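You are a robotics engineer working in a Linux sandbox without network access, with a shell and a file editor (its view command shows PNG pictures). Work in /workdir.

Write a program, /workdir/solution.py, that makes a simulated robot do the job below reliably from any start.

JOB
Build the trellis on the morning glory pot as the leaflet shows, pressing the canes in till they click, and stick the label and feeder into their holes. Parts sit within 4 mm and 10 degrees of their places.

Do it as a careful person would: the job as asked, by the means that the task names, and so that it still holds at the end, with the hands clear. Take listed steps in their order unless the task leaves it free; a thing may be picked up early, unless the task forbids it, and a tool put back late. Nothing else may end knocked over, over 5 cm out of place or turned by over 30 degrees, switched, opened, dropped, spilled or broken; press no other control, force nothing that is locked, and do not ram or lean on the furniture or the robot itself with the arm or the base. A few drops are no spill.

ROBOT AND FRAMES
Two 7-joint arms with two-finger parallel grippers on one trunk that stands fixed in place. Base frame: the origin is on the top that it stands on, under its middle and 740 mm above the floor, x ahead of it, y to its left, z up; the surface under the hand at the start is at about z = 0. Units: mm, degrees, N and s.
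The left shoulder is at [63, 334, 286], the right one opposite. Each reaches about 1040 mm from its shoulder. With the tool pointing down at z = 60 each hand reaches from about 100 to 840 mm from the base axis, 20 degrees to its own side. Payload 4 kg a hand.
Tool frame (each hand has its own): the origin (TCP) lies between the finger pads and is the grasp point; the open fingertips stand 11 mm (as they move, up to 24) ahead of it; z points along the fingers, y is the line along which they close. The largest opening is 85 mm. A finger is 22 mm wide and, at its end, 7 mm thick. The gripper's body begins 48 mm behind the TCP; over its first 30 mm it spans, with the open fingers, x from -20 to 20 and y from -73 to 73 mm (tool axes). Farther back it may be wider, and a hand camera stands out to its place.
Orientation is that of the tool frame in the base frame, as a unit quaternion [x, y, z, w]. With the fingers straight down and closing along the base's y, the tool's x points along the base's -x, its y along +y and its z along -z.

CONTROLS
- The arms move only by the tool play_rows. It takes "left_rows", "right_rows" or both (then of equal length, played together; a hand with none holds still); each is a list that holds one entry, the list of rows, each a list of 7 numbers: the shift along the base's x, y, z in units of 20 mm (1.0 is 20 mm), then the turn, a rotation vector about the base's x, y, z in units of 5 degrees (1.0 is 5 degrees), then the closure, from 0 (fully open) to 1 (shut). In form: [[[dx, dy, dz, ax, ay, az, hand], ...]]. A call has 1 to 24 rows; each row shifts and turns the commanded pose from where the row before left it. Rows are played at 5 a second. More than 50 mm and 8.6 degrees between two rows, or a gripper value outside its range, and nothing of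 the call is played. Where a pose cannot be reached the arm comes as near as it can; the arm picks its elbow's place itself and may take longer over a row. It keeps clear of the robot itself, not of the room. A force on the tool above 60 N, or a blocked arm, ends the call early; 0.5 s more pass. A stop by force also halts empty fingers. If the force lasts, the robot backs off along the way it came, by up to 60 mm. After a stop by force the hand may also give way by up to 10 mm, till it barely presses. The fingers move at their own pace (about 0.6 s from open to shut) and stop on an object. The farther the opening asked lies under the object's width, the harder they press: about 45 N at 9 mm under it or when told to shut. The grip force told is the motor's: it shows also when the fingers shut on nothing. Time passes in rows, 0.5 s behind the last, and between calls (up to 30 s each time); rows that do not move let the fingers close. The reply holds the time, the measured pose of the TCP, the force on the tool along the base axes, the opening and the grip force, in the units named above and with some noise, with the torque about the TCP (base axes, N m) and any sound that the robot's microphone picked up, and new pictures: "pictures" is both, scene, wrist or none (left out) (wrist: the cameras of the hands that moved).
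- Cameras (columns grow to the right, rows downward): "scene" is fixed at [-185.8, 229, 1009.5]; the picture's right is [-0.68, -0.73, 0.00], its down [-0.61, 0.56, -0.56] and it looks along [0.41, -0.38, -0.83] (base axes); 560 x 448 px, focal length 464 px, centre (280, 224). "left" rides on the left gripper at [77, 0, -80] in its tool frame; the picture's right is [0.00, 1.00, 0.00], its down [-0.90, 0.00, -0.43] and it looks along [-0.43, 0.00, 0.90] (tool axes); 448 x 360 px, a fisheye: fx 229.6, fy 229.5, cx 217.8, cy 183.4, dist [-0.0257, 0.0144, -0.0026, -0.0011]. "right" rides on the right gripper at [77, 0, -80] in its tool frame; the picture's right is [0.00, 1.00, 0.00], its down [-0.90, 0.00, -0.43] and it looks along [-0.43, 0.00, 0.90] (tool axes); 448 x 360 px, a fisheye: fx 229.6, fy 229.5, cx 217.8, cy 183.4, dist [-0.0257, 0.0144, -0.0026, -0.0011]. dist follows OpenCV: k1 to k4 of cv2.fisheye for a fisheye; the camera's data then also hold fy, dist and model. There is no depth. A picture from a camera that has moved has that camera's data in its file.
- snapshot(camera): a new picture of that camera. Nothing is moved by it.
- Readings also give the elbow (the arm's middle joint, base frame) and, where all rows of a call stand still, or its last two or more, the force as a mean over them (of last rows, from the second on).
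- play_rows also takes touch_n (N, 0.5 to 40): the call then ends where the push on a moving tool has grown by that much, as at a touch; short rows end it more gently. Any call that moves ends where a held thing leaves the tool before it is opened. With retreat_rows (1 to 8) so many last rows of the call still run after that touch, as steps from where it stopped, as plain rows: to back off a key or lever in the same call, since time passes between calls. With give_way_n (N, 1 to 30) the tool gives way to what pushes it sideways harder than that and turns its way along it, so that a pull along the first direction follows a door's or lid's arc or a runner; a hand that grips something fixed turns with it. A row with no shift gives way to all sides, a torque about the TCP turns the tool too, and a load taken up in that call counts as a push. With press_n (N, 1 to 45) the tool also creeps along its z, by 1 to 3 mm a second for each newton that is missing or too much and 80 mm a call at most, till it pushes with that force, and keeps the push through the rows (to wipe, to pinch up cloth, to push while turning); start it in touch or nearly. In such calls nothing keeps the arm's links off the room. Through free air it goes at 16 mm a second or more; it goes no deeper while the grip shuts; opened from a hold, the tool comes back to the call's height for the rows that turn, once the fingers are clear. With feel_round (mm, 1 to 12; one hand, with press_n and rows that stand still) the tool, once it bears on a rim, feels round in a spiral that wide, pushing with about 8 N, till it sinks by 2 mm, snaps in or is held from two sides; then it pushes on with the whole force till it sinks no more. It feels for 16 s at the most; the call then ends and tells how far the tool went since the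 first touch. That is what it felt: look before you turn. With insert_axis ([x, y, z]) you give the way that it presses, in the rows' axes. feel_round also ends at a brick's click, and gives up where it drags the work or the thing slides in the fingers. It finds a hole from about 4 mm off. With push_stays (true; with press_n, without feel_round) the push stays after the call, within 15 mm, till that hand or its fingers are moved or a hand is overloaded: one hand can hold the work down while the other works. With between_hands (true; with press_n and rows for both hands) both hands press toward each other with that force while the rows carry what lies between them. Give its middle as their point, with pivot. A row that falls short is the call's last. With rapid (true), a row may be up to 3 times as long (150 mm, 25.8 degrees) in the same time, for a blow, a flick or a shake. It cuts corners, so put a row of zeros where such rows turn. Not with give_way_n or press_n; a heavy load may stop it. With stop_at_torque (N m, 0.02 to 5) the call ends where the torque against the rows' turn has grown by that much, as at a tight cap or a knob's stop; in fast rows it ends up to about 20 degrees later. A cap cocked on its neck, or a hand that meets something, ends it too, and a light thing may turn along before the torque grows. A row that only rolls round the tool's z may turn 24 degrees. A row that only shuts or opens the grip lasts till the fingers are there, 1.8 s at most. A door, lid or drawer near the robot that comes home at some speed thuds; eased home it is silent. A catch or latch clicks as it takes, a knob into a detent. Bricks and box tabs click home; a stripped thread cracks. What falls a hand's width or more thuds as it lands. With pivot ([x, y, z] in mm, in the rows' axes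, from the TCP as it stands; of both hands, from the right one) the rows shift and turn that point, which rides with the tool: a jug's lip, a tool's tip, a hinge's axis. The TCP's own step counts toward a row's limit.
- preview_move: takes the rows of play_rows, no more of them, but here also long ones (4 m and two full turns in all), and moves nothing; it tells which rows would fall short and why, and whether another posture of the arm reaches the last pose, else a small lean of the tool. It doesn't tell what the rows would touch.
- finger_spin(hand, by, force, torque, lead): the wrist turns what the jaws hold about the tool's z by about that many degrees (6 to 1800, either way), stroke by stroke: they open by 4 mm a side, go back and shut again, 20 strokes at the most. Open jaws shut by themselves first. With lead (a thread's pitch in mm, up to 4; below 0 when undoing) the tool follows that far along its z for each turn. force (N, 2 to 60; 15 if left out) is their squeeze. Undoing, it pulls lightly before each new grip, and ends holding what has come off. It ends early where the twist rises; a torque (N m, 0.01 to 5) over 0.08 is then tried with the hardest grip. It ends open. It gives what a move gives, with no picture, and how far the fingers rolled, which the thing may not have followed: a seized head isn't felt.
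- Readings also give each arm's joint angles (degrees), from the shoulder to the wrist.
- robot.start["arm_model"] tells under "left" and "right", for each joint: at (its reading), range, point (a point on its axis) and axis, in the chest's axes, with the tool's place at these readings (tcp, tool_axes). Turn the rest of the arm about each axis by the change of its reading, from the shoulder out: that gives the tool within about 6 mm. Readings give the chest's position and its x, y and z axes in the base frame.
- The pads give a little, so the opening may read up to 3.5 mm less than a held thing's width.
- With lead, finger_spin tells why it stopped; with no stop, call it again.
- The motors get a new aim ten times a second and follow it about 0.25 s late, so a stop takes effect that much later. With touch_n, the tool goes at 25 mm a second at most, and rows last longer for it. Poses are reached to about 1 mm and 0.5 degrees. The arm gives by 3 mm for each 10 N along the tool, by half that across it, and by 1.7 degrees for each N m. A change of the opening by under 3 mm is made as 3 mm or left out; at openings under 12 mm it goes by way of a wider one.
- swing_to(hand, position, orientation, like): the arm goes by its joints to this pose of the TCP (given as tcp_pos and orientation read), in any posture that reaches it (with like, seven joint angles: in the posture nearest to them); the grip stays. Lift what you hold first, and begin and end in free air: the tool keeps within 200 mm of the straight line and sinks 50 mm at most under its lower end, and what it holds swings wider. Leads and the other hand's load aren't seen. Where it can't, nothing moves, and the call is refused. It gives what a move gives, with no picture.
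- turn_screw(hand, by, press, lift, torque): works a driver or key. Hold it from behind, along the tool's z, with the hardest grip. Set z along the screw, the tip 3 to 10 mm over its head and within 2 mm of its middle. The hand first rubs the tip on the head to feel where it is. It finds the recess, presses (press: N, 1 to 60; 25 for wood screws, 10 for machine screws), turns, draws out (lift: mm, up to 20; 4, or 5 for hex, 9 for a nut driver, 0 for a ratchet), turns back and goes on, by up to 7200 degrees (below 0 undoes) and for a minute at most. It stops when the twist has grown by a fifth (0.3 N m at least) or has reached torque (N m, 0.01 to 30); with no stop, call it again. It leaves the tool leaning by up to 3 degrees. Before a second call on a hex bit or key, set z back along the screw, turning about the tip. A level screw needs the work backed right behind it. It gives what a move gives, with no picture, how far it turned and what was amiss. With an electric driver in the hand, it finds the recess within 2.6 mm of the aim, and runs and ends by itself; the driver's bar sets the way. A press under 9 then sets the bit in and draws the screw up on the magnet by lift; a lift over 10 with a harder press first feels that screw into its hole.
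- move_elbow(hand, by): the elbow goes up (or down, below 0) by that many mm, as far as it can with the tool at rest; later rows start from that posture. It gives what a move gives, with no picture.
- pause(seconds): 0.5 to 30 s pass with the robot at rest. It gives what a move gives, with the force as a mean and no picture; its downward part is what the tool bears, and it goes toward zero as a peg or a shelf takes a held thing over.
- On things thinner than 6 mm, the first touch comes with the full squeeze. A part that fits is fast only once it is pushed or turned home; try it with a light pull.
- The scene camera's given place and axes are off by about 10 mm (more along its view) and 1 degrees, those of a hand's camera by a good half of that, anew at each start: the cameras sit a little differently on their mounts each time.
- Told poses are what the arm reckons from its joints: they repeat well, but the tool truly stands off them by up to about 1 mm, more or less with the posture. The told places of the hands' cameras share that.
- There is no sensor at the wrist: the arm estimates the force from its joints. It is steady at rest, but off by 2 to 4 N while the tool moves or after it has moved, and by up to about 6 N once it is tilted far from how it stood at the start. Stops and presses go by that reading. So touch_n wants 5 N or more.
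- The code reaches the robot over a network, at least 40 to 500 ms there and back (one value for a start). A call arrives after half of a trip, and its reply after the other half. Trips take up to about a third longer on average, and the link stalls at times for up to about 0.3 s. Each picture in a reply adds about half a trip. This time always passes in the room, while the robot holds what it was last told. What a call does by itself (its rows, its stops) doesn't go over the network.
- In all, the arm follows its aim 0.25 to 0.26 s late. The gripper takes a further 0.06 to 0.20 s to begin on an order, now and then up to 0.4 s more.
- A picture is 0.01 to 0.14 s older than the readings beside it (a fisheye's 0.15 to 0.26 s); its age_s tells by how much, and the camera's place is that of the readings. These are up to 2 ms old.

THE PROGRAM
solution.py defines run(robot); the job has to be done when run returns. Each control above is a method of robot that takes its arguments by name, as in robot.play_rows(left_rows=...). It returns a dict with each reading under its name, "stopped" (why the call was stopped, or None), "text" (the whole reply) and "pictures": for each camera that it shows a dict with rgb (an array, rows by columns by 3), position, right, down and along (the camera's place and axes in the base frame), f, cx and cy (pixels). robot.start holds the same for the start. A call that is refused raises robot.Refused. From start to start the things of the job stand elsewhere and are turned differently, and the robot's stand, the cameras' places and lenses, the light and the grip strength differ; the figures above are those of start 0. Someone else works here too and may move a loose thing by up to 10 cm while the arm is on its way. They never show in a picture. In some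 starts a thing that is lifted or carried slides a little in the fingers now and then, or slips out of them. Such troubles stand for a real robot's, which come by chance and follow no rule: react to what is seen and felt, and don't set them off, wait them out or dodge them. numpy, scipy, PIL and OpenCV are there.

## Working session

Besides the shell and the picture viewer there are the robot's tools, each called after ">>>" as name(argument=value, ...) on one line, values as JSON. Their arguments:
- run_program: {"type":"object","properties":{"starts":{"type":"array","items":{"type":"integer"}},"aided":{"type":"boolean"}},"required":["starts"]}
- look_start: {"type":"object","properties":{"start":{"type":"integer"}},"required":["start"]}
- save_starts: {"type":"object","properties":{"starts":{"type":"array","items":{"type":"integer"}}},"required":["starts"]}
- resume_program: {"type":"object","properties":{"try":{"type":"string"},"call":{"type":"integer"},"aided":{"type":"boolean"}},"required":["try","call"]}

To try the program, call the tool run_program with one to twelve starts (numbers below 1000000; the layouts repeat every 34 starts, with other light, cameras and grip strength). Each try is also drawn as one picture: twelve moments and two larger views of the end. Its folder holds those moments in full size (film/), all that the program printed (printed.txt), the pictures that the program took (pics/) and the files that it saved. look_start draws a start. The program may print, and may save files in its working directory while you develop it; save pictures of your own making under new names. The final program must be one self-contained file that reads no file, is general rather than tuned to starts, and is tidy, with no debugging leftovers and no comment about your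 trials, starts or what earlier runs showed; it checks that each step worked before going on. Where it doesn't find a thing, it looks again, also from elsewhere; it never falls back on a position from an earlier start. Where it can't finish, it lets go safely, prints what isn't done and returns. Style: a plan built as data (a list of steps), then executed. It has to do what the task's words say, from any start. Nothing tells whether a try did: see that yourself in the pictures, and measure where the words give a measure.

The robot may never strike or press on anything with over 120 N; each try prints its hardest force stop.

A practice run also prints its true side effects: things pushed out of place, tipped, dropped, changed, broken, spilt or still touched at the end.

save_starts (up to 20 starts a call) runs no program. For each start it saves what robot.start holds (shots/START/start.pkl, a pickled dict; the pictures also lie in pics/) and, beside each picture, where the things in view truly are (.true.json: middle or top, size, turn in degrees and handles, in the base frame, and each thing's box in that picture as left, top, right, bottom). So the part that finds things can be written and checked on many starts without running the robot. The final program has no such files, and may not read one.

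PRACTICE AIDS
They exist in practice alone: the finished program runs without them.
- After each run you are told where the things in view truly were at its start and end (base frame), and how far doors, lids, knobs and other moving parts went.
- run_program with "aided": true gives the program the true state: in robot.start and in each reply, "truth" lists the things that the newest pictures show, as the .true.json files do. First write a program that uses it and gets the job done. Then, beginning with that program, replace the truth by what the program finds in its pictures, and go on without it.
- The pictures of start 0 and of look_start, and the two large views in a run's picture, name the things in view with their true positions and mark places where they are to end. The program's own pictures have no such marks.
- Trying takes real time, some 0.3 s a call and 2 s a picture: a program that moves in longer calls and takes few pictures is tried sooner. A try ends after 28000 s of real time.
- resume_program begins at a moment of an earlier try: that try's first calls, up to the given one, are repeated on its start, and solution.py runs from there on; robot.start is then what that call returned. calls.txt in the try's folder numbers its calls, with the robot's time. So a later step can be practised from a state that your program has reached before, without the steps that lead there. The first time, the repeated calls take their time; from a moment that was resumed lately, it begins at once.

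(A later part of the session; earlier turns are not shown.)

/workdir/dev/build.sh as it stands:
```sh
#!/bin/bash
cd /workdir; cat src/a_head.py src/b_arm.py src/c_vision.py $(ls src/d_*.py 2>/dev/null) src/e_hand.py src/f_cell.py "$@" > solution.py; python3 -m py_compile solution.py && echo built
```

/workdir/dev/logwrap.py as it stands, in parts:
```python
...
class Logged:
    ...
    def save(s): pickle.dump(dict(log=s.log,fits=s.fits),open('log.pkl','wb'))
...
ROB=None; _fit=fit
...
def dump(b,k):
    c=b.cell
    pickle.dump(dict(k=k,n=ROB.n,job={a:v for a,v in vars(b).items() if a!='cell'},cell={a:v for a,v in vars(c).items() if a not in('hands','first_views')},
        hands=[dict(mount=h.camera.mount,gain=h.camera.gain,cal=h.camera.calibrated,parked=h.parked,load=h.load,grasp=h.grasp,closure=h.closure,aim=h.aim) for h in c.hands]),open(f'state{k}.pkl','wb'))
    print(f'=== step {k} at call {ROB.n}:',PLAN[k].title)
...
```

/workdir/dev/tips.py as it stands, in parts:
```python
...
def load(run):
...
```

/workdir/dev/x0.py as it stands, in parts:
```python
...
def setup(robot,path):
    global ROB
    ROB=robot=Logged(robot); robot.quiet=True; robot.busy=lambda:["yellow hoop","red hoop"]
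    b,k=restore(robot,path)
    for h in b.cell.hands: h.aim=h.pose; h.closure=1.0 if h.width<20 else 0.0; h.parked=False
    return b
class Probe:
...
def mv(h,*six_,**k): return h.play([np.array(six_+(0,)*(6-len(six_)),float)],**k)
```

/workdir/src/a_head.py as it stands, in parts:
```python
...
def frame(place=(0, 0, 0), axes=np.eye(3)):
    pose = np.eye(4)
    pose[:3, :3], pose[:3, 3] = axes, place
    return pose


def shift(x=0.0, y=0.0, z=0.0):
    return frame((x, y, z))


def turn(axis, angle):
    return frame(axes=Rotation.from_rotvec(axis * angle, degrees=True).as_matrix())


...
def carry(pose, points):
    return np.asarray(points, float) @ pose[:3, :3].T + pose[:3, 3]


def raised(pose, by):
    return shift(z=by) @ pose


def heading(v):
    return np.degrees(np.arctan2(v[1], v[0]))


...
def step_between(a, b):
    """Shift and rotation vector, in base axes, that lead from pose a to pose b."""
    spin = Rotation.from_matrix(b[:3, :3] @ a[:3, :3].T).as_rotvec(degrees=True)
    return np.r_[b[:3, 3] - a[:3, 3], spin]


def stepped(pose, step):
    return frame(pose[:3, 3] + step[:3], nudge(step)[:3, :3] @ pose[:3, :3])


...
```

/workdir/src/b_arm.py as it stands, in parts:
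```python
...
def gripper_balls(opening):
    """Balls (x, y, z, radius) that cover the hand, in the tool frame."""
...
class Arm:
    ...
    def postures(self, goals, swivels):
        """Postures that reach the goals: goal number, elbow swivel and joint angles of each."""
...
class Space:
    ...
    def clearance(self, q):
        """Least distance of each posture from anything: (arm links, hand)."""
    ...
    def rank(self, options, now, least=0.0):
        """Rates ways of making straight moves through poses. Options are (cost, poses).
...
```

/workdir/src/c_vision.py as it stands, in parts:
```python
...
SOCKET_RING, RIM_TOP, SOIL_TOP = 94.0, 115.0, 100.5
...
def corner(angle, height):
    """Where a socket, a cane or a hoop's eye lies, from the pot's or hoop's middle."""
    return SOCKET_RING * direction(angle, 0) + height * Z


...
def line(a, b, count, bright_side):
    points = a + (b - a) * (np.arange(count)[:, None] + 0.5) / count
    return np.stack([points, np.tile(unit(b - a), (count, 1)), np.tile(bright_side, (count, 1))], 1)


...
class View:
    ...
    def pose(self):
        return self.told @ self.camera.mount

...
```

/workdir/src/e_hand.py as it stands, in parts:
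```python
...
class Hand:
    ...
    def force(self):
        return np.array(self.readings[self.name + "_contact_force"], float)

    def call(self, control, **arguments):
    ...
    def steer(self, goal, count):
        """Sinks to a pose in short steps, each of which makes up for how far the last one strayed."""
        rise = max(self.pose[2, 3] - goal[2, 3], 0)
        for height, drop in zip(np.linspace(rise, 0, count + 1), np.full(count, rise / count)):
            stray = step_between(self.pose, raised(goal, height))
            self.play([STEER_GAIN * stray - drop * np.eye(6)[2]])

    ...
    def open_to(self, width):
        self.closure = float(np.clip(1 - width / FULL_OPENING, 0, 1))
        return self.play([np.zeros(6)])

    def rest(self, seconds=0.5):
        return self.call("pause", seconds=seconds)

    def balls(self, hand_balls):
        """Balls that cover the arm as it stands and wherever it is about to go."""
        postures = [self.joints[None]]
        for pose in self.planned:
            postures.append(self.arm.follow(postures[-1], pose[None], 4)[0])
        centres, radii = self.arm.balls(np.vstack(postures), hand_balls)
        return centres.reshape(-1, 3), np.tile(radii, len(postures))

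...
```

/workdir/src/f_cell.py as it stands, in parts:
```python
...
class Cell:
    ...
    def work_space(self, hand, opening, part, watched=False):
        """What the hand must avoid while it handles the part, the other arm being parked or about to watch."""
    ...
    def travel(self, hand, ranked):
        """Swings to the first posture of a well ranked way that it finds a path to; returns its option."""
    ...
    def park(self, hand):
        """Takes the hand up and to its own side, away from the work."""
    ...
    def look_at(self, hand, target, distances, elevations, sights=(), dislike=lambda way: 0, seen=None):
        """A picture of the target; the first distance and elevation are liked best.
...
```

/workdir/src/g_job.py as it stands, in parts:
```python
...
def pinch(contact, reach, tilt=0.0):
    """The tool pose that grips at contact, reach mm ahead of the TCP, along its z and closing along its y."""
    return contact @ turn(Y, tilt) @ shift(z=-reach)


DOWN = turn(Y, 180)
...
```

```bash
cd /workdir && for s in 5 6 9; do echo == $s; grep -n -A26 "steered" runs/012_start$s/printed.txt | grep -v "snap \(left\|right\)\|pause" | cut -c1-230 | head -22; done; grep -h -o "{[^}]*green cane[^}]*}" shots/5/pics/*scene*.true.json | head -2; python3 -c "
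import json,glob
for f in glob.glob('/workdir/shots/5/pics/*scene*true.json'):
    d=json.load(open(f)); d=d if isinstance(d,list) else list(d.values())[0]
    for a in d: print(a)
" | cut -c1-300
```

```text
== 5
228:  steered error [ 0.51  0.52 -0.03  0.09 -0.09  0.01] aim [-0.11  0.28  0.37 -0.1   0.14  0.16]
229-   #385 t780.7 play_ r  p[392.9, -1.9, 362.7] F[-0.1, 2.2, 2.9] w7.3/46.0 
230-   #386 t781.6 play_ r  p[392.9, -1.9, 362.6] F[0.0, 2.2, 3.0] w7.3/46.3 
233-  fit103 eyes [-3.2  -1.4  -1.32 -3.13] after wiggle 0 yellow sup 0.80 v171 moved [ 0.11 -0.12  0.63 -0.13  0.46  0.07] at [405.12  90.69 344.38] err [ 0.12 -0.31 -0.62] yaw -89.9/-90.0 tilt 0.8/1
234-   #391 t789.9 play_ r  p[392.7, -2.0, 361.8] F[0.4, 1.6, 0.1] w7.3/45.5 
237-  fit104 eyes [-3.98 -1.32 -1.12 -3.78] after wiggle 1.2 yellow sup 0.81 v173 moved [-0.01  0.02  1.25 -0.06  0.94 -0.03] at [404.64  90.67 344.09] err [ 0.64 -0.33  0.09] yaw -89.8/-90.0 tilt 1.2/1
238-   #396 t798.2 play_ r  p[392.8, -1.8, 361.8] F[-1.8, 0.7, -0.1] w7.3/45.4 
241-  fit105 eyes [-4.37 -1.66 -1.17 -3.88] after wiggle 2.0 yellow sup 0.81 v173 moved [ 0.04 -0.21  1.58 -0.17  1.31  0.14] at [404.14  90.7  343.87] err [ 0.14 -0.3  -0.13] yaw -89.5/-89.0 tilt 1.2/1
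242-   #401 t806.6 play_ r  p[392.4, -2.8, 361.7] F[-2.3, -1.1, 2.8] w7.3/45.0 
245-  fit106 eyes [-4.19 -1.63 -0.99 -3.55] after wiggle 2.8 yellow sup 0.81 v176 moved [ 0.03 -0.47  2.05 -0.23  1.35  0.17] at [403.41  89.72 344.05] err [ 0.41 -0.28  0.05] yaw -89.2/-89.0 tilt 1.1/1
246-slide the yellow hoop down to the collars: the yellow hoop hangs on a cane
247-  MOVED plant label [360.0, 108.0, 115.0] -90.0 -> [362.0, 82.0, 117.0] -88.0 4
248-  MOVED plant feeder [379.0, 53.0, 126.0] -166.0 -> [384.0, 27.0, 132.0] -164.0 4
249-  MOVED morning glory pot [403.0, 89.0, 106.0] -89.0 -> [405.0, 62.0, 109.0] -88.0 3
250-   #408 t814.4 play_ r  p[392.6, -3.0, 432.4] F[1.1, 1.3, -13.4] w9.9/45.8 
251-   #412 t821.2 play_ r {'touch_n': 8.0} p[393.7, -3.8, 430.9] F[1.2, -2.3, -3.5] w9.9/45.1 ['stopped in row 4 (right hand): the force on the tool changed by as much as was asked; the commanded pose now l']
252-slide the yellow hoop down to the collars: the yellow touches too early
253-   #415 t824.4 play_ r  p[393.4, -2.2, 432.5] F[0.4, -0.3, -9.3] w9.9/46.0 
254-  MOVED plant label [364.0, 83.0, 118.0] -89.0 -> [363.0, 87.0, 118.0] -90.0 6
== 6
233:  steered error [-0.01 -0.19 -0.66 -0.21 -0.08  0.03] aim [ 0.43 -0.14  0.17 -0.24  0.1  -0.04]
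234-   #401 t769.1 play_ r  p[313.5, -220.7, 363.7] F[-1.2, 0.5, 4.6] w7.2/52.5 
235-   #402 t769.9 play_ r  p[313.5, -220.7, 363.6] F[-1.0, 0.6, 4.6] w7.2/52.4 
238-  fit138 eyes [-2.23  0.48 -0.13 -2.84] after wiggle 0 yellow sup 0.55 v127 moved [-0.87  0.62  1.92  0.13  1.17  0.01] at [ 405.49 -209.9   345.78] err [ 0.49 -0.9  -0.22] yaw -179.8/90.0 tilt 1.2/1
239-   #407 t777.9 play_ r  p[313.3, -221.2, 362.3] F[-2.0, -0.8, 4.8] w7.6/53.0 
242-  fit139 eyes [-3.3   0.65 -0.05 -4.  ] after wiggle 1.2 yellow sup 0.53 v120 moved [-1.23  0.19  2.84  0.01  1.71  0.19] at [ 405.6  -210.23  345.28] err [ 0.6  -0.23  0.28] yaw -179.6/90.0 tilt 1.7/2
243-   #412 t785.8 play_ r  p[312.9, -221.2, 362.1] F[-1.8, 0.9, 2.0] w7.6/52.2 
246-  fit140 eyes [-3.33  0.56  0.08 -3.81] after wiggle 2.0 yellow sup 0.54 v121 moved [-1.02  1.47  2.75  0.01  1.6  -0.71] at [ 405.09 -211.42  345.33] err [ 0.09 -0.42  0.33] yaw 179.7/90.0 tilt 1.7/2
247-   #417 t793.7 play_ r  p[312.3, -221.6, 362.2] F[-2.4, -2.5, 2.6] w7.2/52.6 
250-  fit141 eyes [-3.13  0.41 -0.57 -4.11] after wiggle 2.8 yellow sup 0.53 v117 moved [-0.85  1.29  2.7   0.05  1.6  -0.76] at [ 404.16 -212.06  345.11] err [ 0.16 -0.06  0.11] yaw 179.1/89.0 tilt 1.6/2
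251-slide the yellow hoop down to the collars: the yellow hoop hangs on a cane
252-   #424 t801.1 play_ r  p[313.4, -220.9, 437.9] F[-1.3, -1.1, -0.2] w7.6/52.7 
253-slide the yellow hoop down to the collars: the right hand has no free way
254-slide the yellow hoop down to the collars: the right hand has no free way
255-slide the yellow hoop down to the collars: the right hand has no free way
256-slide the yellow hoop down to the collars: the right hand has no free way
257-slide the yellow hoop down to the collars: the right hand has no free way
258-RESULT GAVE UP at slide the yellow hoop down to the collars real 1043s cpu 79s
== 9
247:  steered error [ 0.21  0.55  0.32 -0.35  0.24 -0.2 ] aim [-0.05 -0.3   0.36 -0.06  0.16 -0.25]
248-   #455 t923.4 play_ r  p[392.5, -501.4, 365.9] F[-1.9, 0.9, 8.6] w7.3/58.6 
249-   #456 t924.3 play_ r  p[392.4, -501.4, 365.8] F[-2.0, 1.0, 8.4] w7.3/58.4 
252-  fit175 eyes [-2.06 -1.2  -1.19 -2.05] after wiggle 0 yellow sup 0.74 v183 moved [ 0.27 -0.17 -0.03  0.24  0.24 -0.03] at [ 405.27 -409.76  345.25] err [-0.73  0.24  0.25] yaw -0.7/-91.0 tilt 0.4/1
253-   #461 t932.4 play_ r  p[392.5, -502.0, 362.0] F[-1.8, 0.4, 0.5] w7.3/58.2 
256-  fit176 eyes [-1.91 -0.03 -3.12 -5.  ] after wiggle 1.2 yellow sup 0.75 v181 moved [ 0.22 -0.12  2.06  1.22  0.47 -0.05] at [ 405.17 -410.19  344.36] err [-0.83 -0.19 -0.64] yaw -0.7/-91.0 tilt 1.6/2
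257-   #466 t940.7 play_ r  p[391.7, -502.9, 362.3] F[-1.1, -1.4, -1.1] w7.3/58.3 
260-  fit177 eyes [-1.96 -0.23 -2.96 -4.7 ] after wiggle 2.0 yellow sup 0.72 v179 moved [ 0.57 -0.36  1.78  1.08  0.63 -0.15] at [ 404.99 -411.35  344.41] err [-0.01 -0.35 -0.59] yaw -0.9/-91.0 tilt 1.4/1
261-   #471 t949.0 play_ r  p[391.9, -503.0, 362.2] F[-1.0, -3.9, 0.8] w7.3/57.9 
264-  fit178 eyes [-1.96 -0.32 -3.21 -4.85] after wiggle 2.8 yellow sup 0.76 v183 moved [ 0.64 -0.25  2.39  1.49  0.7  -0.08] at [ 405.3  -411.49  344.29] err [-0.7  -0.49 -0.71] yaw -0.9/-91.0 tilt 1.4/1
265-slide the yellow hoop down to the collars: the yellow hoop hangs on a cane
266-   #478 t956.8 play_ r  p[392.3, -502.2, 435.3] F[-1.1, -1.3, -3.2] w7.3/57.7 
267-slide the yellow hoop down to the collars: the right hand has no free way
268-slide the yellow hoop down to the collars: the right hand has no free way
269-slide the yellow hoop down to the collars: the right hand has no free way
270-slide the yellow hoop down to the collars: the right hand has no free way
271-slide the yellow hoop down to the collars: the right hand has no free way
272-RESULT GAVE UP at slide the yellow hoop down to the collars real 1219s cpu 83s
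{"name": "green cane", "centre": [233.0, 323.0, 17.0], "size": [17.0, 17.0, 275.0], "yaw": -173.0, "tilt": 90, "foot_top_z": [7.0, 27.0], "box": [105, 230, 217, 248]}
{"name": "green cane", "centre": [275.0, 328.0, 17.0], "size": [17.0, 17.0, 275.0], "yaw": 7.0, "tilt": 90, "foot_top_z": [7.0, 27.0], "box": [110, 214, 220, 231]}Traceback (most recent call last):
  File "<string>", line 5, in <module>
    for a in d: print(a)
             ^
TypeError: 'float' object is not iterable
```

```bash
cd /workdir && cat >> dev/x0.py <<'E'
def both(L,R,steps,**feel):
    rows={h.name+'_rows':[[[*map(float,np.array(s,float)/[20,20,20,5,5,5]),h.closure] for s in steps]] for h in (L,R)}
    r=L.call('play_rows',**rows,**feel)
    for h in (L,R):
        for s in steps: h.aim=stepped(h.aim,np.array(s,float))
        if r['stopped']: h.aim=h.pose
    return r
E
cat > dev/x1.py <<'E'
def run(robot):
    b=setup(robot,'/workdir/runs/012_start9/state7.pkl'); L,R=b.cell.hands; c=b.cell
    P=Probe(b,R,'yellow',b.cell.things['pot'],shift(405.3,-409.8,348)@turn(Z,-0.7))
    P('start'); R.load='yellow'; R.grasp=P.grasp
    goal=shift(*P.pot[:2,3],343)@turn(Z,heading(P.pot[:2,0]))@P.grasp
    R.line(raised(R.aim,4)); R.steer(goal,5); P('aligned')
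    L.open_to(24)
    G=[pinch(frame(corner(a,6))@turn(Z,a+f)@DOWN,20) for a in (82,90) for f in (90,270)]
    opts=[(0,[raised(P.hoop@g,70),P.hoop@g,raised(P.hoop@g,-120)]) for g in G]
    R.load=None; c.things.pop('yellow',None)
    sp=c.work_space(L,24,'yellow'); sp.other_arm=R.balls(gripper_balls(8))
    rk=sp.rank(opts,L.joints); print(len(rk))
    w=c.travel(L,rk); L.line(raised(opts[w][1][1],20),10); L.steer(opts[w][1][1],4); P('left in')
    L.open_to(0); P('left shut')
    for k in range(22):
        r=both(L,R,[(0,0,-1,0,0,0)]*2); P('down'); print('      L',L.force,'z %.1f %.1f'%(L.pose[2,3]-L.aim[2,3],R.pose[2,3]-R.aim[2,3]))
        if L.force[2]+R.force[2]>80: break
    ROB.save()
E
dev/build.sh src/g_job.py dev/logwrap.py dev/x0.py dev/x1.py
```

```text
built
```

>>> resume_program(try="012_start9", call=454, aided=true)

```text
start 9: the program crashed; ended at 935 s after 15 calls; force stops 0; side effects: mg low is still touched; picture: runs/023_start9/film.png
truly, at the start (base frame, mm): yellow hoop middle [146.0, -654.0, 6.0], turned -46.0 degrees; red hoop middle [584.0, -800.0, 6.0], turned 26.0 degrees; plant label middle [483.0, -557.0, 51.0], turned -77.0 degrees; plant feeder middle [497.0, -617.0, 62.0], turned -77.0 degrees; green cane middle [151.0, -176.0, 17.0], turned -172.0 degrees; green cane middle [193.0, -171.0, 17.0], turned 8.0 degrees; green cane middle [237.0, -165.0, 17.0], turned 8.0 degrees; green cane middle [280.0, -159.0, 17.0], turned 8.0 degrees; morning glory pot middle [405.0, -410.0, 106.0], turned -90.0 degrees; label block middle [490.0, -586.0, 18.0], turned -77.0 degrees; trellis leaflet middle [600.0, -79.0, 133.0], turned -85.0 degrees
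truly, at the end (base frame, mm): yellow hoop middle [405.0, -410.0, 349.0], turned -90.0 degrees; red hoop middle [584.0, -800.0, 6.0], turned 26.0 degrees; plant label middle [364.0, -390.0, 115.0], turned -91.0 degrees; plant feeder middle [380.0, -448.0, 126.0], turned -7.0 degrees; green cane middle [339.0, -344.0, 223.0], turned -104.0 degrees; green cane middle [471.0, -477.0, 223.0], turned 71.0 degrees; green cane middle [338.0, -476.0, 223.0], turned 73.0 degrees; green cane middle [472.0, -344.0, 223.0], turned -60.0 degrees; morning glory pot middle [405.0, -410.0, 106.0], turned -90.0 degrees; label block middle [490.0, -586.0, 18.0], turned -77.0 degrees
start F [-2.9 -0.4  1. ] hoop [ 405.  -410.   342.3] -0.71 tips [ 404.8 -410.2] -0.25 eyes [ 0.4 -0.7  1.6] [0.8 0.8 2.2] [ 0.9 -0.3  3. ] [-0.8  0.2  2.5] ct [0, 0, 0, 0] ([405.0, -410.0, 106.0], -90.0, 0)
aligned F [-1.   0.1 -0.3] hoop [ 405.3 -409.8  342.7] -0.23 tips [ 404.9 -410.1] -0.24 eyes [-0.1  0.   2.6] [0.5 0.3 2.1] [ 1.5 -0.7  2.7] [0.1 0.7 3.2] ct [0, 0, 0, 0] ([405.0, -410.0, 106.0], -90.0, 0)
0
Traceback (most recent call last):
  File "solution.py", line 1580, in run
    w=c.travel(L,rk); L.line(raised(opts[w][1][1],20),10); L.steer(opts[w][1][1],4); P('left in')
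  File "solution.py", line 1005, in travel
    raise NoWay(f"the {hand.name} hand has no free way")
<run_path>.NoWay: the left hand has no free way
```

```bash
cd /workdir && python3 - <<'E'
s=open('dev/x1.py').read()
s=s.replace("""    G=[pinch(frame(corner(a,6))@turn(Z,a+f)@DOWN,20) for a in (82,90) for f in (90,270)]
    opts=[(0,[raised(P.hoop@g,70),P.hoop@g,raised(P.hoop@g,-120)]) for g in G]
""","""    G=[(abs(t),pinch(frame(corner(a,6))@turn(Z,a+f)@DOWN,24.5 if t else 20,t)) for a in (82,90,98) for f in (90,270) for t in (0,25,-25)]
    opts=[(k,[raised(P.hoop@g,70),P.hoop@g,raised(P.hoop@g,-45)]) for k,g in G]
""").replace("rk=sp.rank(opts,L.joints); print(len(rk))","""rk=sp.rank(opts,L.joints); print(len(rk),L.joints,R.joints)
    pickle.dump((sp,opts,L.joints,R.joints),open('sp.pkl','wb')) if 0 else None
    wh,sw,q=L.arm.postures(np.array([o[1][0] for o in opts]),np.arange(-75,76,15.)); l,h=sp.clearance(q); print(len(q),l.max(),h.max(),set(wh))
    sp.other_arm=None; l,h=sp.clearance(q); print(l.max(),h.max())""")
open('dev/x1.py','w').write(s)
E
dev/build.sh src/g_job.py dev/logwrap.py dev/x0.py dev/x1.py
```

```text
built
```

>>> resume_program(try="012_start9", call=454, aided=true)

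```text
start 9: the program crashed; ended at 935 s after 15 calls; force stops 0; side effects: mg low is still touched; picture: runs/024_start9/film.png
truly, at the start (base frame, mm): yellow hoop middle [146.0, -654.0, 6.0], turned -46.0 degrees; red hoop middle [584.0, -800.0, 6.0], turned 26.0 degrees; plant label middle [483.0, -557.0, 51.0], turned -77.0 degrees; plant feeder middle [497.0, -617.0, 62.0], turned -77.0 degrees; green cane middle [151.0, -176.0, 17.0], turned -172.0 degrees; green cane middle [193.0, -171.0, 17.0], turned 8.0 degrees; green cane middle [237.0, -165.0, 17.0], turned 8.0 degrees; green cane middle [280.0, -159.0, 17.0], turned 8.0 degrees; morning glory pot middle [405.0, -410.0, 106.0], turned -90.0 degrees; label block middle [490.0, -586.0, 18.0], turned -77.0 degrees; trellis leaflet middle [600.0, -79.0, 133.0], turned -85.0 degrees
truly, at the end (base frame, mm): yellow hoop middle [405.0, -410.0, 350.0], turned -90.0 degrees; red hoop middle [584.0, -800.0, 6.0], turned 26.0 degrees; plant label middle [364.0, -390.0, 115.0], turned -91.0 degrees; plant feeder middle [380.0, -448.0, 126.0], turned -7.0 degrees; green cane middle [339.0, -344.0, 223.0], turned -104.0 degrees; green cane middle [471.0, -477.0, 223.0], turned 71.0 degrees; green cane middle [338.0, -476.0, 223.0], turned 73.0 degrees; green cane middle [472.0, -344.0, 223.0], turned -60.0 degrees; morning glory pot middle [405.0, -410.0, 106.0], turned -90.0 degrees; label block middle [490.0, -586.0, 18.0], turned -77.0 degrees
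start F [-2.9 -0.4  1. ] hoop [ 405.  -410.   342.3] -0.69 tips [ 404.9 -410.3] -0.24 eyes [ 0.4 -0.6  1.6] [0.8 0.8 2.2] [ 0.8 -0.3  3. ] [-0.9  0.2  2.5] ct [0, 0, 0, 0] ([405.0, -410.0, 106.0], -90.0, 0)
aligned F [-0.5 -0.7 -1.6] hoop [ 404.9 -410.3  343.7] -0.27 tips [ 404.7 -410.1] -0.24 eyes [-0.4 -0.7  3.6] [-0.3  0.5  4.1] [ 0.9 -0.7  3.7] [-0.4  0.2  3.3] ct [0, 0, 0, 0] ([405.0, -410.0, 106.0], -90.0, 0)
0 [ 63.   24.4 -30.4  71.7  57.8  54.5 116.7] [-28.4   8.6  -0.8  85.6  -0.1  86.   23. ]
Traceback (most recent call last):
  File "solution.py", line 1581, in run
    wh,sw,q=L.arm.postures(np.array([o[1][0] for o in opts]),np.arange(-75,76,15.)); l,h=sp.clearance(q); print(len(q),l.max(),h.max(),set(wh))
                                                                                                                       ~~~~~^^
ValueError: zero-size array to reduction operation maximum which has no identity
```

```bash
cd /workdir && cat > dev/x1.py <<'E'
def run(robot):
    b=setup(robot,'/workdir/runs/012_start9/state7.pkl'); L,R=b.cell.hands; c=b.cell
    P=Probe(b,R,'yellow',b.cell.things['pot'],shift(405.3,-409.8,348)@turn(Z,-0.7))
    P('start'); R.load='yellow'; R.grasp=P.grasp
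    goal=shift(*P.pot[:2,3],342)@turn(Z,heading(P.pot[:2,0]))@P.grasp
    R.line(raised(R.aim,4)); R.steer(goal,5); P('aligned')
    R.open_to(20); R.load=None; P('free'); R.line(raised(R.aim,45)); R.open_to(14)
    def Q(tag): P.grasp=None; return P(tag)
    a=315; over=frame(carry(P.pot,corner(a,352+24)),(turn(Z,-45)@R.pose)[:3,:3])
    print(over.round(2))
    R.line(raised(over,30)); R.steer(raised(over,3),6); Q('over')
    for k in range(22):
        mv(R,0,0,-1.5); Q('press'); print('     z %.1f'%(R.pose[2,3]-376))
        if R.force[2]>42: break
    ROB.save()
E
dev/build.sh src/g_job.py dev/logwrap.py dev/x0.py dev/x1.py
```

```text
built
```

>>> resume_program(try="012_start9", call=454, aided=true)

```text
start 9: the program ran to its end; ended at 1032 s after 142 calls; force stops 0; side effects: mg low is still touched; picture: runs/025_start9/film.png
truly, at the start (base frame, mm): yellow hoop middle [146.0, -654.0, 6.0], turned -46.0 degrees; red hoop middle [584.0, -800.0, 6.0], turned 26.0 degrees; plant label middle [483.0, -557.0, 51.0], turned -77.0 degrees; plant feeder middle [497.0, -617.0, 62.0], turned -77.0 degrees; green cane middle [151.0, -176.0, 17.0], turned -172.0 degrees; green cane middle [193.0, -171.0, 17.0], turned 8.0 degrees; green cane middle [237.0, -165.0, 17.0], turned 8.0 degrees; green cane middle [280.0, -159.0, 17.0], turned 8.0 degrees; morning glory pot middle [405.0, -410.0, 106.0], turned -90.0 degrees; label block middle [490.0, -586.0, 18.0], turned -77.0 degrees; trellis leaflet middle [600.0, -79.0, 133.0], turned -85.0 degrees
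truly, at the end (base frame, mm): yellow hoop middle [406.0, -411.0, 335.0], turned -91.0 degrees; red hoop middle [584.0, -800.0, 6.0], turned 26.0 degrees; plant label middle [364.0, -390.0, 115.0], turned -91.0 degrees; plant feeder middle [380.0, -448.0, 126.0], turned -7.0 degrees; green cane middle [339.0, -344.0, 223.0], turned -104.0 degrees; green cane middle [471.0, -477.0, 223.0], turned 71.0 degrees; green cane middle [339.0, -477.0, 223.0], turned 73.0 degrees; green cane middle [472.0, -344.0, 223.0], turned -60.0 degrees; morning glory pot middle [405.0, -410.0, 106.0], turned -90.0 degrees; label block middle [490.0, -586.0, 18.0], turned -77.0 degrees
-0.1 -1.2  7.4] hoop [ 404.  -409.9  334.5] -0.21 tips [ 404.7 -410.4] -0.37 eyes [-1.2  0.  -9.1] [-0.5  0.4  2.7] [ 0.1  0.1 -1.9] [ -0.9   0.7 -13.7] ct [0, 0, 0, 0] ([405.0, -410.0, 106.0], -90.0, 0)
     z -12.2
press F [ 0.6 -1.   6.3] hoop [ 403.9 -410.1  333.8] -0.31 tips [ 404.6 -410.1] -0.42 eyes [ -1.   -0.5 -11.1] [-0.2 -0.2  3.2] [-0.1  0.1 -1.3] [ -0.8  -0.2 -15.5] ct [0, 0, 0, 0] ([405.0, -410.0, 106.0], -90.0, 0)
     z -14.0
press F [-1.3 -0.6  0.2] hoop [ 404.3 -410.1  331.9] -0.22 tips [ 404.4 -410. ] -0.46 eyes [ -0.8  -0.2 -14.9] [ 0.8 -0.5  3.5] [ 1.3 -1.2 -1.3] [ -0.4  -0.2 -19.7] ct [0, 0, 0, 0] ([405.0, -410.0, 106.0], -90.0, 0)
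     z -18.1
press F [-0.6 -0.1  0.5] hoop [ 404.4 -410.1  331.2] -0.22 tips [ 404.6 -410.3] -0.41 eyes [ -0.7  -0.2 -16.5] [ 0.8 -0.2  3.6] [ 1.4 -1.3 -1. ] [ -0.7   0.1 -21.1] ct [0, 0, 0, 0] ([405.0, -410.0, 106.0], -90.0, 0)
     z -18.8
press F [-0.1  0.3  2.7] hoop [ 404.4 -410.8  331.1] -0.25 tips [ 404.3 -410. ] -0.4 eyes [ -0.1  -1.4 -17.2] [ 0.7 -0.6  3.7] [ 1.5 -2.1 -0.7] [ -0.2  -1.3 -21.6] ct [0, 0, 0, 0] ([405.0, -410.0, 106.0], -90.0, 0)
     z -19.2
press F [-0.3  0.5  4.4] hoop [ 404.5 -410.8  331. ] -0.22 tips [ 404.4 -410. ] -0.45 eyes [ -0.8  -1.  -17.3] [ 0.8 -1.1  3.7] [ 1.7 -2.3 -0.7] [  0.3  -1.8 -21.6] ct [0, 0, 0, 0] ([405.0, -410.0, 106.0], -90.0, 0)
     z -19.3
press F [-0.6  0.7  6.1] hoop [ 404.5 -410.9  331.1] -0.19 tips [ 404.6 -410.3] -0.41 eyes [ -0.9  -0.9 -17.3] [ 0.7 -0.7  3.8] [ 1.6 -2.2 -0.5] [ -0.1  -1.4 -21.6] ct [0, 0, 0, 0] ([405.0, -410.0, 106.0], -90.0, 0)
     z -19.4
press F [-0.9  0.   3.5] hoop [ 404.2 -410.7  329.1] -0.04 tips [ 404.3 -410.1] -0.44 eyes [ -0.8  -0.8 -16.7] [ 0.8 -0.9  4.1] [ 1.  -2.2 -5.1] [ -0.6  -0.6 -25.8] ct [0, 0, 0, 0] ([405.0, -410.0, 106.0], -90.0, 0)
     z -23.8
press F [-1.2  0.1  4.8] hoop [ 404.3 -410.6  329.2] 0.02 tips [ 404.2 -410.1] -0.31 eyes [  0.4  -1.2 -16. ] [0.  0.2 4.3] [ 0.7 -1.3 -5.7] [ -0.2  -0.8 -25.9] ct [0, 0, 0, 0] ([405.0, -410.0, 106.0], -90.0, 0)
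     z -24.4
press F [-1.5  0.2  6.4] hoop [ 404.2 -410.3  328.7] 0.05 tips [ 404.5 -410.3] -0.35 eyes [ -1.1  -0.1 -15.8] [ 0.5 -0.3  4.1] [ 0.6 -1.4 -6.8] [ -0.6  -0.2 -26.8] ct [0, 0, 0, 0] ([405.0, -410.0, 106.0], -90.0, 0)
     z -25.0
press F [-1.8  0.4  8. ] hoop [ 404.3 -410.2  328.4] 0.13 tips [ 404.4 -410.3] -0.35 eyes [ -1.    0.3 -15.4] [-0.3  0.6  3.9] [ 0.7 -1.1 -7.9] [ -0.5   0.3 -27.2] ct [0, 0, 0, 0] ([405.0, -410.0, 106.0], -90.0, 0)
     z -25.7
```

```bash
cd /workdir && sed -e 's/ hoop .* eyes / /; s/ ct .*//' runs/025_start9/printed.txt | paste -sd' ' | sed 's/press/\npress/g; s/over/\nover/; s/free/\nfree/' | cut -c1-170; grep -c heard runs/025_start9/printed.txt
```

```text
start F [-2.9 -0.4  1. ] [ 0.4 -0.7  1.6] [0.8 0.8 2.2] [ 0.9 -0.3  3. ] [-0.8  0.2  2.5] aligned F [-0.8 -1.1 -1. ] [-0.5 -0.4  1.5] [ 0.1 -0.1  1.3] [ 0.8 -0.9  2. ] [-
free F [-0.8 -1.1 -0.5] [-0.3 -0.6 -2.4] [ 0.3 -0.4 -1.1] [ 1.3 -1.7  0.8] [-0.2  0.3 -0.4] [[   0.65   -0.76    0.    470.77]  [  -0.76   -0.65   -0.01 -477.01]  [   0.0
over F [-0.7  0.1 -0.6] [-0.1 -0.7 -2.3] [ 0.1 -0.4 -1. ] [0.5 0.1 0.9] [ 0.5  0.  -0.3] 
press F [-0.9 -0.5 -0.8] [ 0.1 -0.7 -2.3] [ 0.2 -0.4 -1.1] [0.3 0.5 0.9] [-0.1  0.6 -0.4]      z 1.3 
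press F [-0.1 -0.2  0.2] [-0.1 -0.8 -2.3] [ 0.1 -0.4 -1.1] [0.4 0.1 0.8] [ 0.3  0.2 -0.5]      z 0.5 
press F [-1.  -1.2  0.9] [-0.1 -0.7 -2.5] [ 0.1 -0.2 -1.2] [ 0.4  0.  -1. ] [ 0.4  0.1 -2.3]      z -1.3 
press F [-0.5 -0.8  2.7] [ 0.1 -0.7 -2.6] [ 0.1 -0.2 -1.2] [ 0.3  0.1 -1.5] [ 0.5 -0.2 -2.9]      z -1.9 
press F [-1.   0.   3.5] [ 0.2 -0.7 -2.5] [ 0.2 -0.2 -1. ] [ 0.3  0.6 -1.6] [ 0.6 -0.3 -3.1]      z -2.3 
press F [-1.5 -0.5  6. ] [-0.1 -0.3 -2.2] [-0.1  0.3 -0.7] [ 0.3  0.5 -2.3] [ 0.3  0.2 -3.9]      z -3.3 
press F [-1.2 -1.5  7.5] [-0.  -0.4 -2.5] [ 0.  -0.1 -0.6] [ 0.6  0.1 -2.9] [ 0.7 -0.2 -4.8]      z -4.0 
press F [-2.3 -0.6  7.8] [-0.4 -0.3 -3.1] [-0.   0.1  0.1] [ 0.5  0.2 -2.9] [ 0.6 -0.  -6. ]      z -5.2 
press F [-0.9 -1.8  6.1] [-0.3 -0.4 -5.1] [-0.1 -0.1  0.7] [ 0.6 -0.3 -2.3] [ 0.5 -0.1 -8.1]      z -7.1 
press F [-1.3 -1.7  5.5] [-0.6 -0.1 -6.6] [-0.3 -0.   1.7] [ 0.5 -0.2 -2.5] [  0.6  -0.3 -10.9]      z -9.7 
press F [-0.5 -2.5  7.1] [ 0.3 -0.6 -6.5] [-0.5  0.2  2.2] [ 0.3 -0.1 -2.2] [  0.5  -0.1 -11. ]      z -10.2 
press F [-0.1 -1.2  7.4] [-1.2  0.  -9.1] [-0.5  0.4  2.7] [ 0.1  0.1 -1.9] [ -0.9   0.7 -13.7]      z -12.2 
press F [ 0.6 -1.   6.3] [ -1.   -0.5 -11.1] [-0.2 -0.2  3.2] [-0.1  0.1 -1.3] [ -0.8  -0.2 -15.5]      z -14.0 
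press F [-1.3 -0.6  0.2] [ -0.8  -0.2 -14.9] [ 0.8 -0.5  3.5] [ 1.3 -1.2 -1.3] [ -0.4  -0.2 -19.7]      z -18.1 
press F [-0.6 -0.1  0.5] [ -0.7  -0.2 -16.5] [ 0.8 -0.2  3.6] [ 1.4 -1.3 -1. ] [ -0.7   0.1 -21.1]      z -18.8 
press F [-0.1  0.3  2.7] [ -0.1  -1.4 -17.2] [ 0.7 -0.6  3.7] [ 1.5 -2.1 -0.7] [ -0.2  -1.3 -21.6]      z -19.2 
press F [-0.3  0.5  4.4] [ -0.8  -1.  -17.3] [ 0.8 -1.1  3.7] [ 1.7 -2.3 -0.7] [  0.3  -1.8 -21.6]      z -19.3 
press F [-0.6  0.7  6.1] [ -0.9  -0.9 -17.3] [ 0.7 -0.7  3.8] [ 1.6 -2.2 -0.5] [ -0.1  -1.4 -21.6]      z -19.4 
press F [-0.9  0.   3.5] [ -0.8  -0.8 -16.7] [ 0.8 -0.9  4.1] [ 1.  -2.2 -5.1] [ -0.6  -0.6 -25.8]      z -23.8 
press F [-1.2  0.1  4.8] [  0.4  -1.2 -16. ] [0.  0.2 4.3] [ 0.7 -1.3 -5.7] [ -0.2  -0.8 -25.9]      z -24.4 
press F [-1.5  0.2  6.4] [ -1.1  -0.1 -15.8] [ 0.5 -0.3  4.1] [ 0.6 -1.4 -6.8] [ -0.6  -0.2 -26.8]      z -25.0 
press F [-1.8  0.4  8. ] [ -1.    0.3 -15.4] [-0.3  0.6  3.9] [ 0.7 -1.1 -7.9] [ -0.5   0.3 -27.2]      z -25.7
0
```

```bash
cd /workdir && cat > dev/x1.py <<'E'
def canted(level,side,near,far):
    h=SOCKET_RING/np.sqrt(2); ang=np.degrees(np.arcsin((far-near)/(2*h)))
    return level@turn(Z,side)@shift(h,0,-2)@turn(Y,ang)@shift(-h,0,near+2)@turn(Z,-side)
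def run(robot):
    b=setup(robot,'/workdir/runs/012_start9/state7.pkl'); L,R=b.cell.hands; c=b.cell
    P=Probe(b,R,'yellow',b.cell.things['pot'],shift(405.3,-409.8,348)@turn(Z,-0.7))
    P('start'); R.load='yellow'; R.grasp=P.grasp
    def level(): return shift(*P.pot[:2,3],340)@turn(Z,heading(P.pot[:2,0]))
    def to(side,near,far,g,pace=1.5):
        R.line(canted(level(),side,near,far)@g,pace); print('   near',near,'F',R.force,R.readings['right_wrist_torque'],'lag',step_between(R.aim,R.pose))
    g=P.grasp
    R.line(raised(R.aim,4)); R.steer(raised(level(),2)@g,5); P('aligned')
    for near in (-2,-6,-10,-14,-18,-21): to(270,near,-1,g)
    P('pushed')
    R.open_to(24); R.load=None; P.grasp=None; R.rest(1); P('free'); 
    R.line(R.aim@shift(z=-70))
    def Q(tag): P.grasp=None; return P(tag)
    Q('up')
    c.park(L)
    G=[(abs(t),pinch(frame(corner(a,6))@turn(Z,a+f)@DOWN,24.5 if t else 20,t)) for a in (82,90,98) for f in (90,270) for t in (0,25,-25)]
    opts=[(k,[P.hoop@g@shift(z=-60),P.hoop@g,raised(level(),-20)@g,raised(level(),-119)@g]) for k,g in G]
    c.things.pop('yellow',None)
    rk=c.work_space(R,24,'yellow').rank(opts,R.joints); print(len(rk))
    w=c.travel(R,rk); g=G[w][1]
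    c.look_at(L,carry(P.pot,330*Z),(260,300,340),(35,25,50)); Q('over')
    R.line(P.hoop@g@shift(z=-15),10); R.steer(P.hoop@g,3); R.open_to(0); e=Q('gripped'); g=P.grasp
    near=e[:2,2].mean()
    to(90,near,-19,g); P('levelled')
    for near in (-2,-6,-10,-14,-18,-21): to(90,near,-20,g)
    P('pushed'); g=P.grasp
    R.steer(raised(level(),-60)@g,10); P('60')
    R.steer(raised(level(),-110)@g,12); P('110')
    R.steer(raised(level(),-120)@g,5); P('120')
    R.open_to(20); Q('free')
    ROB.save()
E
dev/build.sh src/g_job.py dev/logwrap.py dev/x0.py dev/x1.py
```

```text
built
```

>>> resume_program(try="012_start9", call=454, aided=true)

```text
start 9: the program crashed; ended at 1019 s after 93 calls; force stops 1, the hardest at 70 N; side effects: mg low is still touched; picture: runs/026_start9/film.png
truly, at the start (base frame, mm): yellow hoop middle [146.0, -654.0, 6.0], turned -46.0 degrees; red hoop middle [584.0, -800.0, 6.0], turned 26.0 degrees; plant label middle [483.0, -557.0, 51.0], turned -77.0 degrees; plant feeder middle [497.0, -617.0, 62.0], turned -77.0 degrees; green cane middle [151.0, -176.0, 17.0], turned -172.0 degrees; green cane middle [193.0, -171.0, 17.0], turned 8.0 degrees; green cane middle [237.0, -165.0, 17.0], turned 8.0 degrees; green cane middle [280.0, -159.0, 17.0], turned 8.0 degrees; morning glory pot middle [405.0, -410.0, 106.0], turned -90.0 degrees; label block middle [490.0, -586.0, 18.0], turned -77.0 degrees; trellis leaflet middle [600.0, -79.0, 133.0], turned -85.0 degrees
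truly, at the end (base frame, mm): yellow hoop middle [405.0, -409.0, 321.0], turned -90.0 degrees; red hoop middle [584.0, -800.0, 6.0], turned 26.0 degrees; plant label middle [363.0, -388.0, 115.0], turned -91.0 degrees; plant feeder middle [379.0, -445.0, 126.0], turned -8.0 degrees; green cane middle [339.0, -342.0, 223.0], turned -103.0 degrees; green cane middle [471.0, -475.0, 223.0], turned 72.0 degrees; green cane middle [339.0, -475.0, 223.0], turned 73.0 degrees; green cane middle [472.0, -343.0, 223.0], turned -64.0 degrees; morning glory pot middle [405.0, -409.0, 106.0], turned -90.0 degrees; cane rest middle [215.0, -170.0, 8.0], turned -82.0 degrees; trellis leaflet middle [600.0, -79.0, 133.0], turned -85.0 degrees; label block middle [490.0, -586.0, 18.0], turned -77.0 degrees
[0.22, -0.22, 0.07] lag [-0.02  0.39  0.22  0.75 -0.72 -0.31]
levelled F [ 1.4  3.4 -0.8] hoop [ 407.1 -408.1  330.3] 0.9 tips [ 406.7 -410.2] 1.82 eyes [0.6 0.9 4.5] [1.9 1.2 0.8] [ -0.4   5.8 -23.9] [  0.1   0.7 -20.2] ct [0, 0, 0, 0] ([407.0, -411.0, 106.0], -88.0, 0)
   near -2 F [-1.7  0.2  0.3] [0.34, -0.21, 0.0] lag [ 0.32  0.    0.85  0.36 -0.52 -0.54]
   near -6 F [-2.3  0.7  5.9] [0.03, -0.26, -0.01] lag [ 0.16  0.04  1.88  0.22  0.07 -0.29]
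   near -10 F [-2.3 -0.2  6.9] [0.09, -0.02, 0.19] lag [-0.21 -0.56  2.65  0.34  0.13 -0.3 ]
   near -14 F [-1.3  0.9  3.3] [-0.16, -0.04, 0.05] lag [-0.19  0.1   0.86  0.01 -0.08 -0.31]
   near -18 F [-2.5 -1.   4.5] [-0.01, -0.21, 0.05] lag [-0.37  0.23  1.39 -0.12  0.31 -0.31]
   near -21 F [-3.1  0.1  5.9] [-0.1, -0.31, 0.2] lag [-0.17  0.24  1.65 -0.31  0.13 -0.43]
pushed F [-2.9  0.   5.7] hoop [ 406.3 -409.9  323. ] 1.94 tips [ 406.5 -410.8] 2.23 eyes [ -0.1   1.6 -18.3] [  0.1   1.3 -14. ] [ -0.4   2.7 -15.6] [ -0.8   1.  -19.9] ct [0, 0, 0, 0] ([407.0, -411.0, 106.0], -88.0, 0)
  MOVED plant feeder [383.0, -450.0, 126.0] -5.0 -> [381.0, -447.0, 126.0] -6.0 2
60 F [-4.5 -0.6 16.5] hoop [ 407.  -407.4  270.5] 1.96 tips [ 406.5 -410.8] 1.69 eyes [  0.1   3.5 -61.5] [  0.1   2.7 -63. ] [  0.9   3.4 -77.6] [  0.5   3.2 -76.1] ct [0, 0, 0, 0] ([406.0, -411.0, 106.0], -89.0, 0)
  MOVED plant label [364.0, -390.0, 115.0] -90.0 -> [364.0, -387.0, 115.0] -91.0 2
   #502 t1019.2 play_ r  p[391.5, -319.6, 282.9] F[-4.2, -2.2, 5.5] w3.6/53.7 ['heard: pop', 'stopped in row 1 (right hand): the force on the tool passed its limit at 70 N (the readings are from after the']
Traceback (most recent call last):
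  File "solution.py", line 1599, in run
    R.steer(raised(level(),-110)@g,12); P('110')
    ~~~~~~~^^^^^^^^^^^^^^^^^^^^^^^^^^^
  File "solution.py", line 843, in steer
    self.play([STEER_GAIN * stray - drop * np.eye(6)[2]])
    ~~~~~~~~~^^^^^^^^^^^^^^^^^^^^^^^^^^^^^^^^^^^^^^^^^^^^
  File "solution.py", line 820, in play
    raise Trouble(f"the {self.name} hand was stopped: {reply['stopped']}")
<run_path>.Trouble: the right hand was stopped: stopped in row 1 (right hand): the force on the tool passed its limit at 70 N (the readings are from after the stop); the commanded pose is now the measured one
```

```bash
cd /workdir && sed -e 's/ ct .*//' $(ls -d runs/* | tail -1)/printed.txt | cut -c1-200
```

```text
start F [-2.9 -0.4  1. ] hoop [ 405.  -410.   342.3] -0.71 tips [ 404.8 -410.2] -0.25 eyes [ 0.4 -0.7  1.6] [0.8 0.8 2.2] [ 0.9 -0.3  3. ] [-0.8  0.2  2.5]
aligned F [-1.1 -0.8 -0.9] hoop [ 404.8 -409.6  341.9] -0.25 tips [ 404.8 -410.2] -0.26 eyes [-0.3  0.2  1.7] [0.4 0.3 1.3] [ 1.2 -0.7  2.1] [-0.2  1.   2.5]
   near -2 F [ 0.  -0.3  1.7] [0.11, 0.08, 0.22] lag [ 0.07 -1.17  0.83  0.11 -0.03  0.13]
   near -6 F [-2.4  0.5  5.8] [-0.02, -0.23, 0.24] lag [ 0.27 -0.87  2.3  -0.01 -0.21  0.24]
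   near -10 F [-1.2 -0.2  3.2] [0.09, -0.36, 0.29] lag [-0.03 -0.92  1.79  0.08 -0.51  0.12]
   near -14 F [-0.4 -1.   3.8] [0.18, -0.05, 0.35] lag [ 0.37 -1.04  1.37  0.33 -0.01  0.25]
   near -18 F [-2.   0.7  5. ] [-0.2, -0.18, 0.2] lag [ 0.17 -1.53  2.54  0.55  0.03  0.25]
   near -21 F [-1.3 -1.7  8.5] [0.22, -0.11, 0.22] lag [ 0.17 -1.84  4.    0.27 -0.1  -0.11]
pushed F [-1.4 -1.6  8.3] hoop [ 406.1 -409.7  330.3] -0.8 tips [ 404.8 -410.2] -0.23 eyes [ 1.6 -1.2  0.2] [ 2.   0.3 -1.1] [  1.7   0.3 -19.7] [  0.4   0.8 -18.4]
free F [-2.  -0.6  0.3] hoop [ 405.9 -410.2  330.2] -0.63 tips [ 404.8 -410.4] -0.31 eyes [ 1.  -1.2 -0.1] [ 1.5 -0.2 -1.2] [  1.1   1.2 -19.5] [  0.5   0.6 -18.3]
up F [-1.   1.6 -2.7] hoop [ 406.2 -409.7  330.5] -0.93 tips [ 404.7 -410.2] -0.33 eyes [ 1.7 -2.1  3.4] [ 2.3  0.  -0.4] [  2.2   0.4 -22.3] [  0.8   1.  -18.5]
80
over F [ 0.1 -1.6 -1. ] hoop [ 406.1 -408.7  330.6] -1.13 tips [ 404.8 -409.8] -0.22 eyes [1.6 0.3 4.7] [3.4 1.8 0.4] [  0.7   4.5 -23.6] [  0.3   1.7 -19.3]
gripped F [-2.  -1.9 -0.3] hoop [ 407.2 -407.3  330. ] -0.08 tips [ 406.2 -409.8] 0.89 eyes [1.2 1.  5.1] [2.6 1.3 1.2] [  0.1   6.4 -25.1] [  0.7   1.1 -21.3]
   near 3.1523970311964433 F [ 2.   2.5 -0.7] [0.22, -0.22, 0.07] lag [-0.02  0.39  0.22  0.75 -0.72 -0.31]
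levelled F [ 1.4  3.4 -0.8] hoop [ 407.1 -408.1  330.3] 0.9 tips [ 406.7 -410.2] 1.82 eyes [0.6 0.9 4.5] [1.9 1.2 0.8] [ -0.4   5.8 -23.9] [  0.1   0.7 -20.2]
   near -2 F [-1.7  0.2  0.3] [0.34, -0.21, 0.0] lag [ 0.32  0.    0.85  0.36 -0.52 -0.54]
   near -6 F [-2.3  0.7  5.9] [0.03, -0.26, -0.01] lag [ 0.16  0.04  1.88  0.22  0.07 -0.29]
   near -10 F [-2.3 -0.2  6.9] [0.09, -0.02, 0.19] lag [-0.21 -0.56  2.65  0.34  0.13 -0.3 ]
   near -14 F [-1.3  0.9  3.3] [-0.16, -0.04, 0.05] lag [-0.19  0.1   0.86  0.01 -0.08 -0.31]
   near -18 F [-2.5 -1.   4.5] [-0.01, -0.21, 0.05] lag [-0.37  0.23  1.39 -0.12  0.31 -0.31]
   near -21 F [-3.1  0.1  5.9] [-0.1, -0.31, 0.2] lag [-0.17  0.24  1.65 -0.31  0.13 -0.43]
pushed F [-2.9  0.   5.7] hoop [ 406.3 -409.9  323. ] 1.94 tips [ 406.5 -410.8] 2.23 eyes [ -0.1   1.6 -18.3] [  0.1   1.3 -14. ] [ -0.4   2.7 -15.6] [ -0.8   1.  -19.9]
  MOVED plant feeder [383.0, -450.0, 126.0] -5.0 -> [381.0, -447.0, 126.0] -6.0 2
60 F [-4.5 -0.6 16.5] hoop [ 407.  -407.4  270.5] 1.96 tips [ 406.5 -410.8] 1.69 eyes [  0.1   3.5 -61.5] [  0.1   2.7 -63. ] [  0.9   3.4 -77.6] [  0.5   3.2 -76.1]
  MOVED plant label [364.0, -390.0, 115.0] -90.0 -> [364.0, -387.0, 115.0] -91.0 2
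   #502 t1019.2 play_ r  p[391.5, -319.6, 282.9] F[-4.2, -2.2, 5.5] w3.6/53.7 ['heard: pop', 'stopped in row 1 (right hand): the force on the tool passed its limit at 70 N (the readings are from after
Traceback (most recent call last):
  File "solution.py", line 1599, in run
    R.steer(raised(level(),-110)@g,12); P('110')
    ~~~~~~~^^^^^^^^^^^^^^^^^^^^^^^^^^^
  File "solution.py", line 843, in steer
    self.play([STEER_GAIN * stray - drop * np.eye(6)[2]])
    ~~~~~~~~~^^^^^^^^^^^^^^^^^^^^^^^^^^^^^^^^^^^^^^^^^^^^
  File "solution.py", line 820, in play
    raise Trouble(f"the {self.name} hand was stopped: {reply['stopped']}")
<run_path>.Trouble: the right hand was stopped: stopped in row 1 (right hand): the force on the tool passed its limit at 70 N (the readings are from after the stop); the commanded pose is now the meas
```

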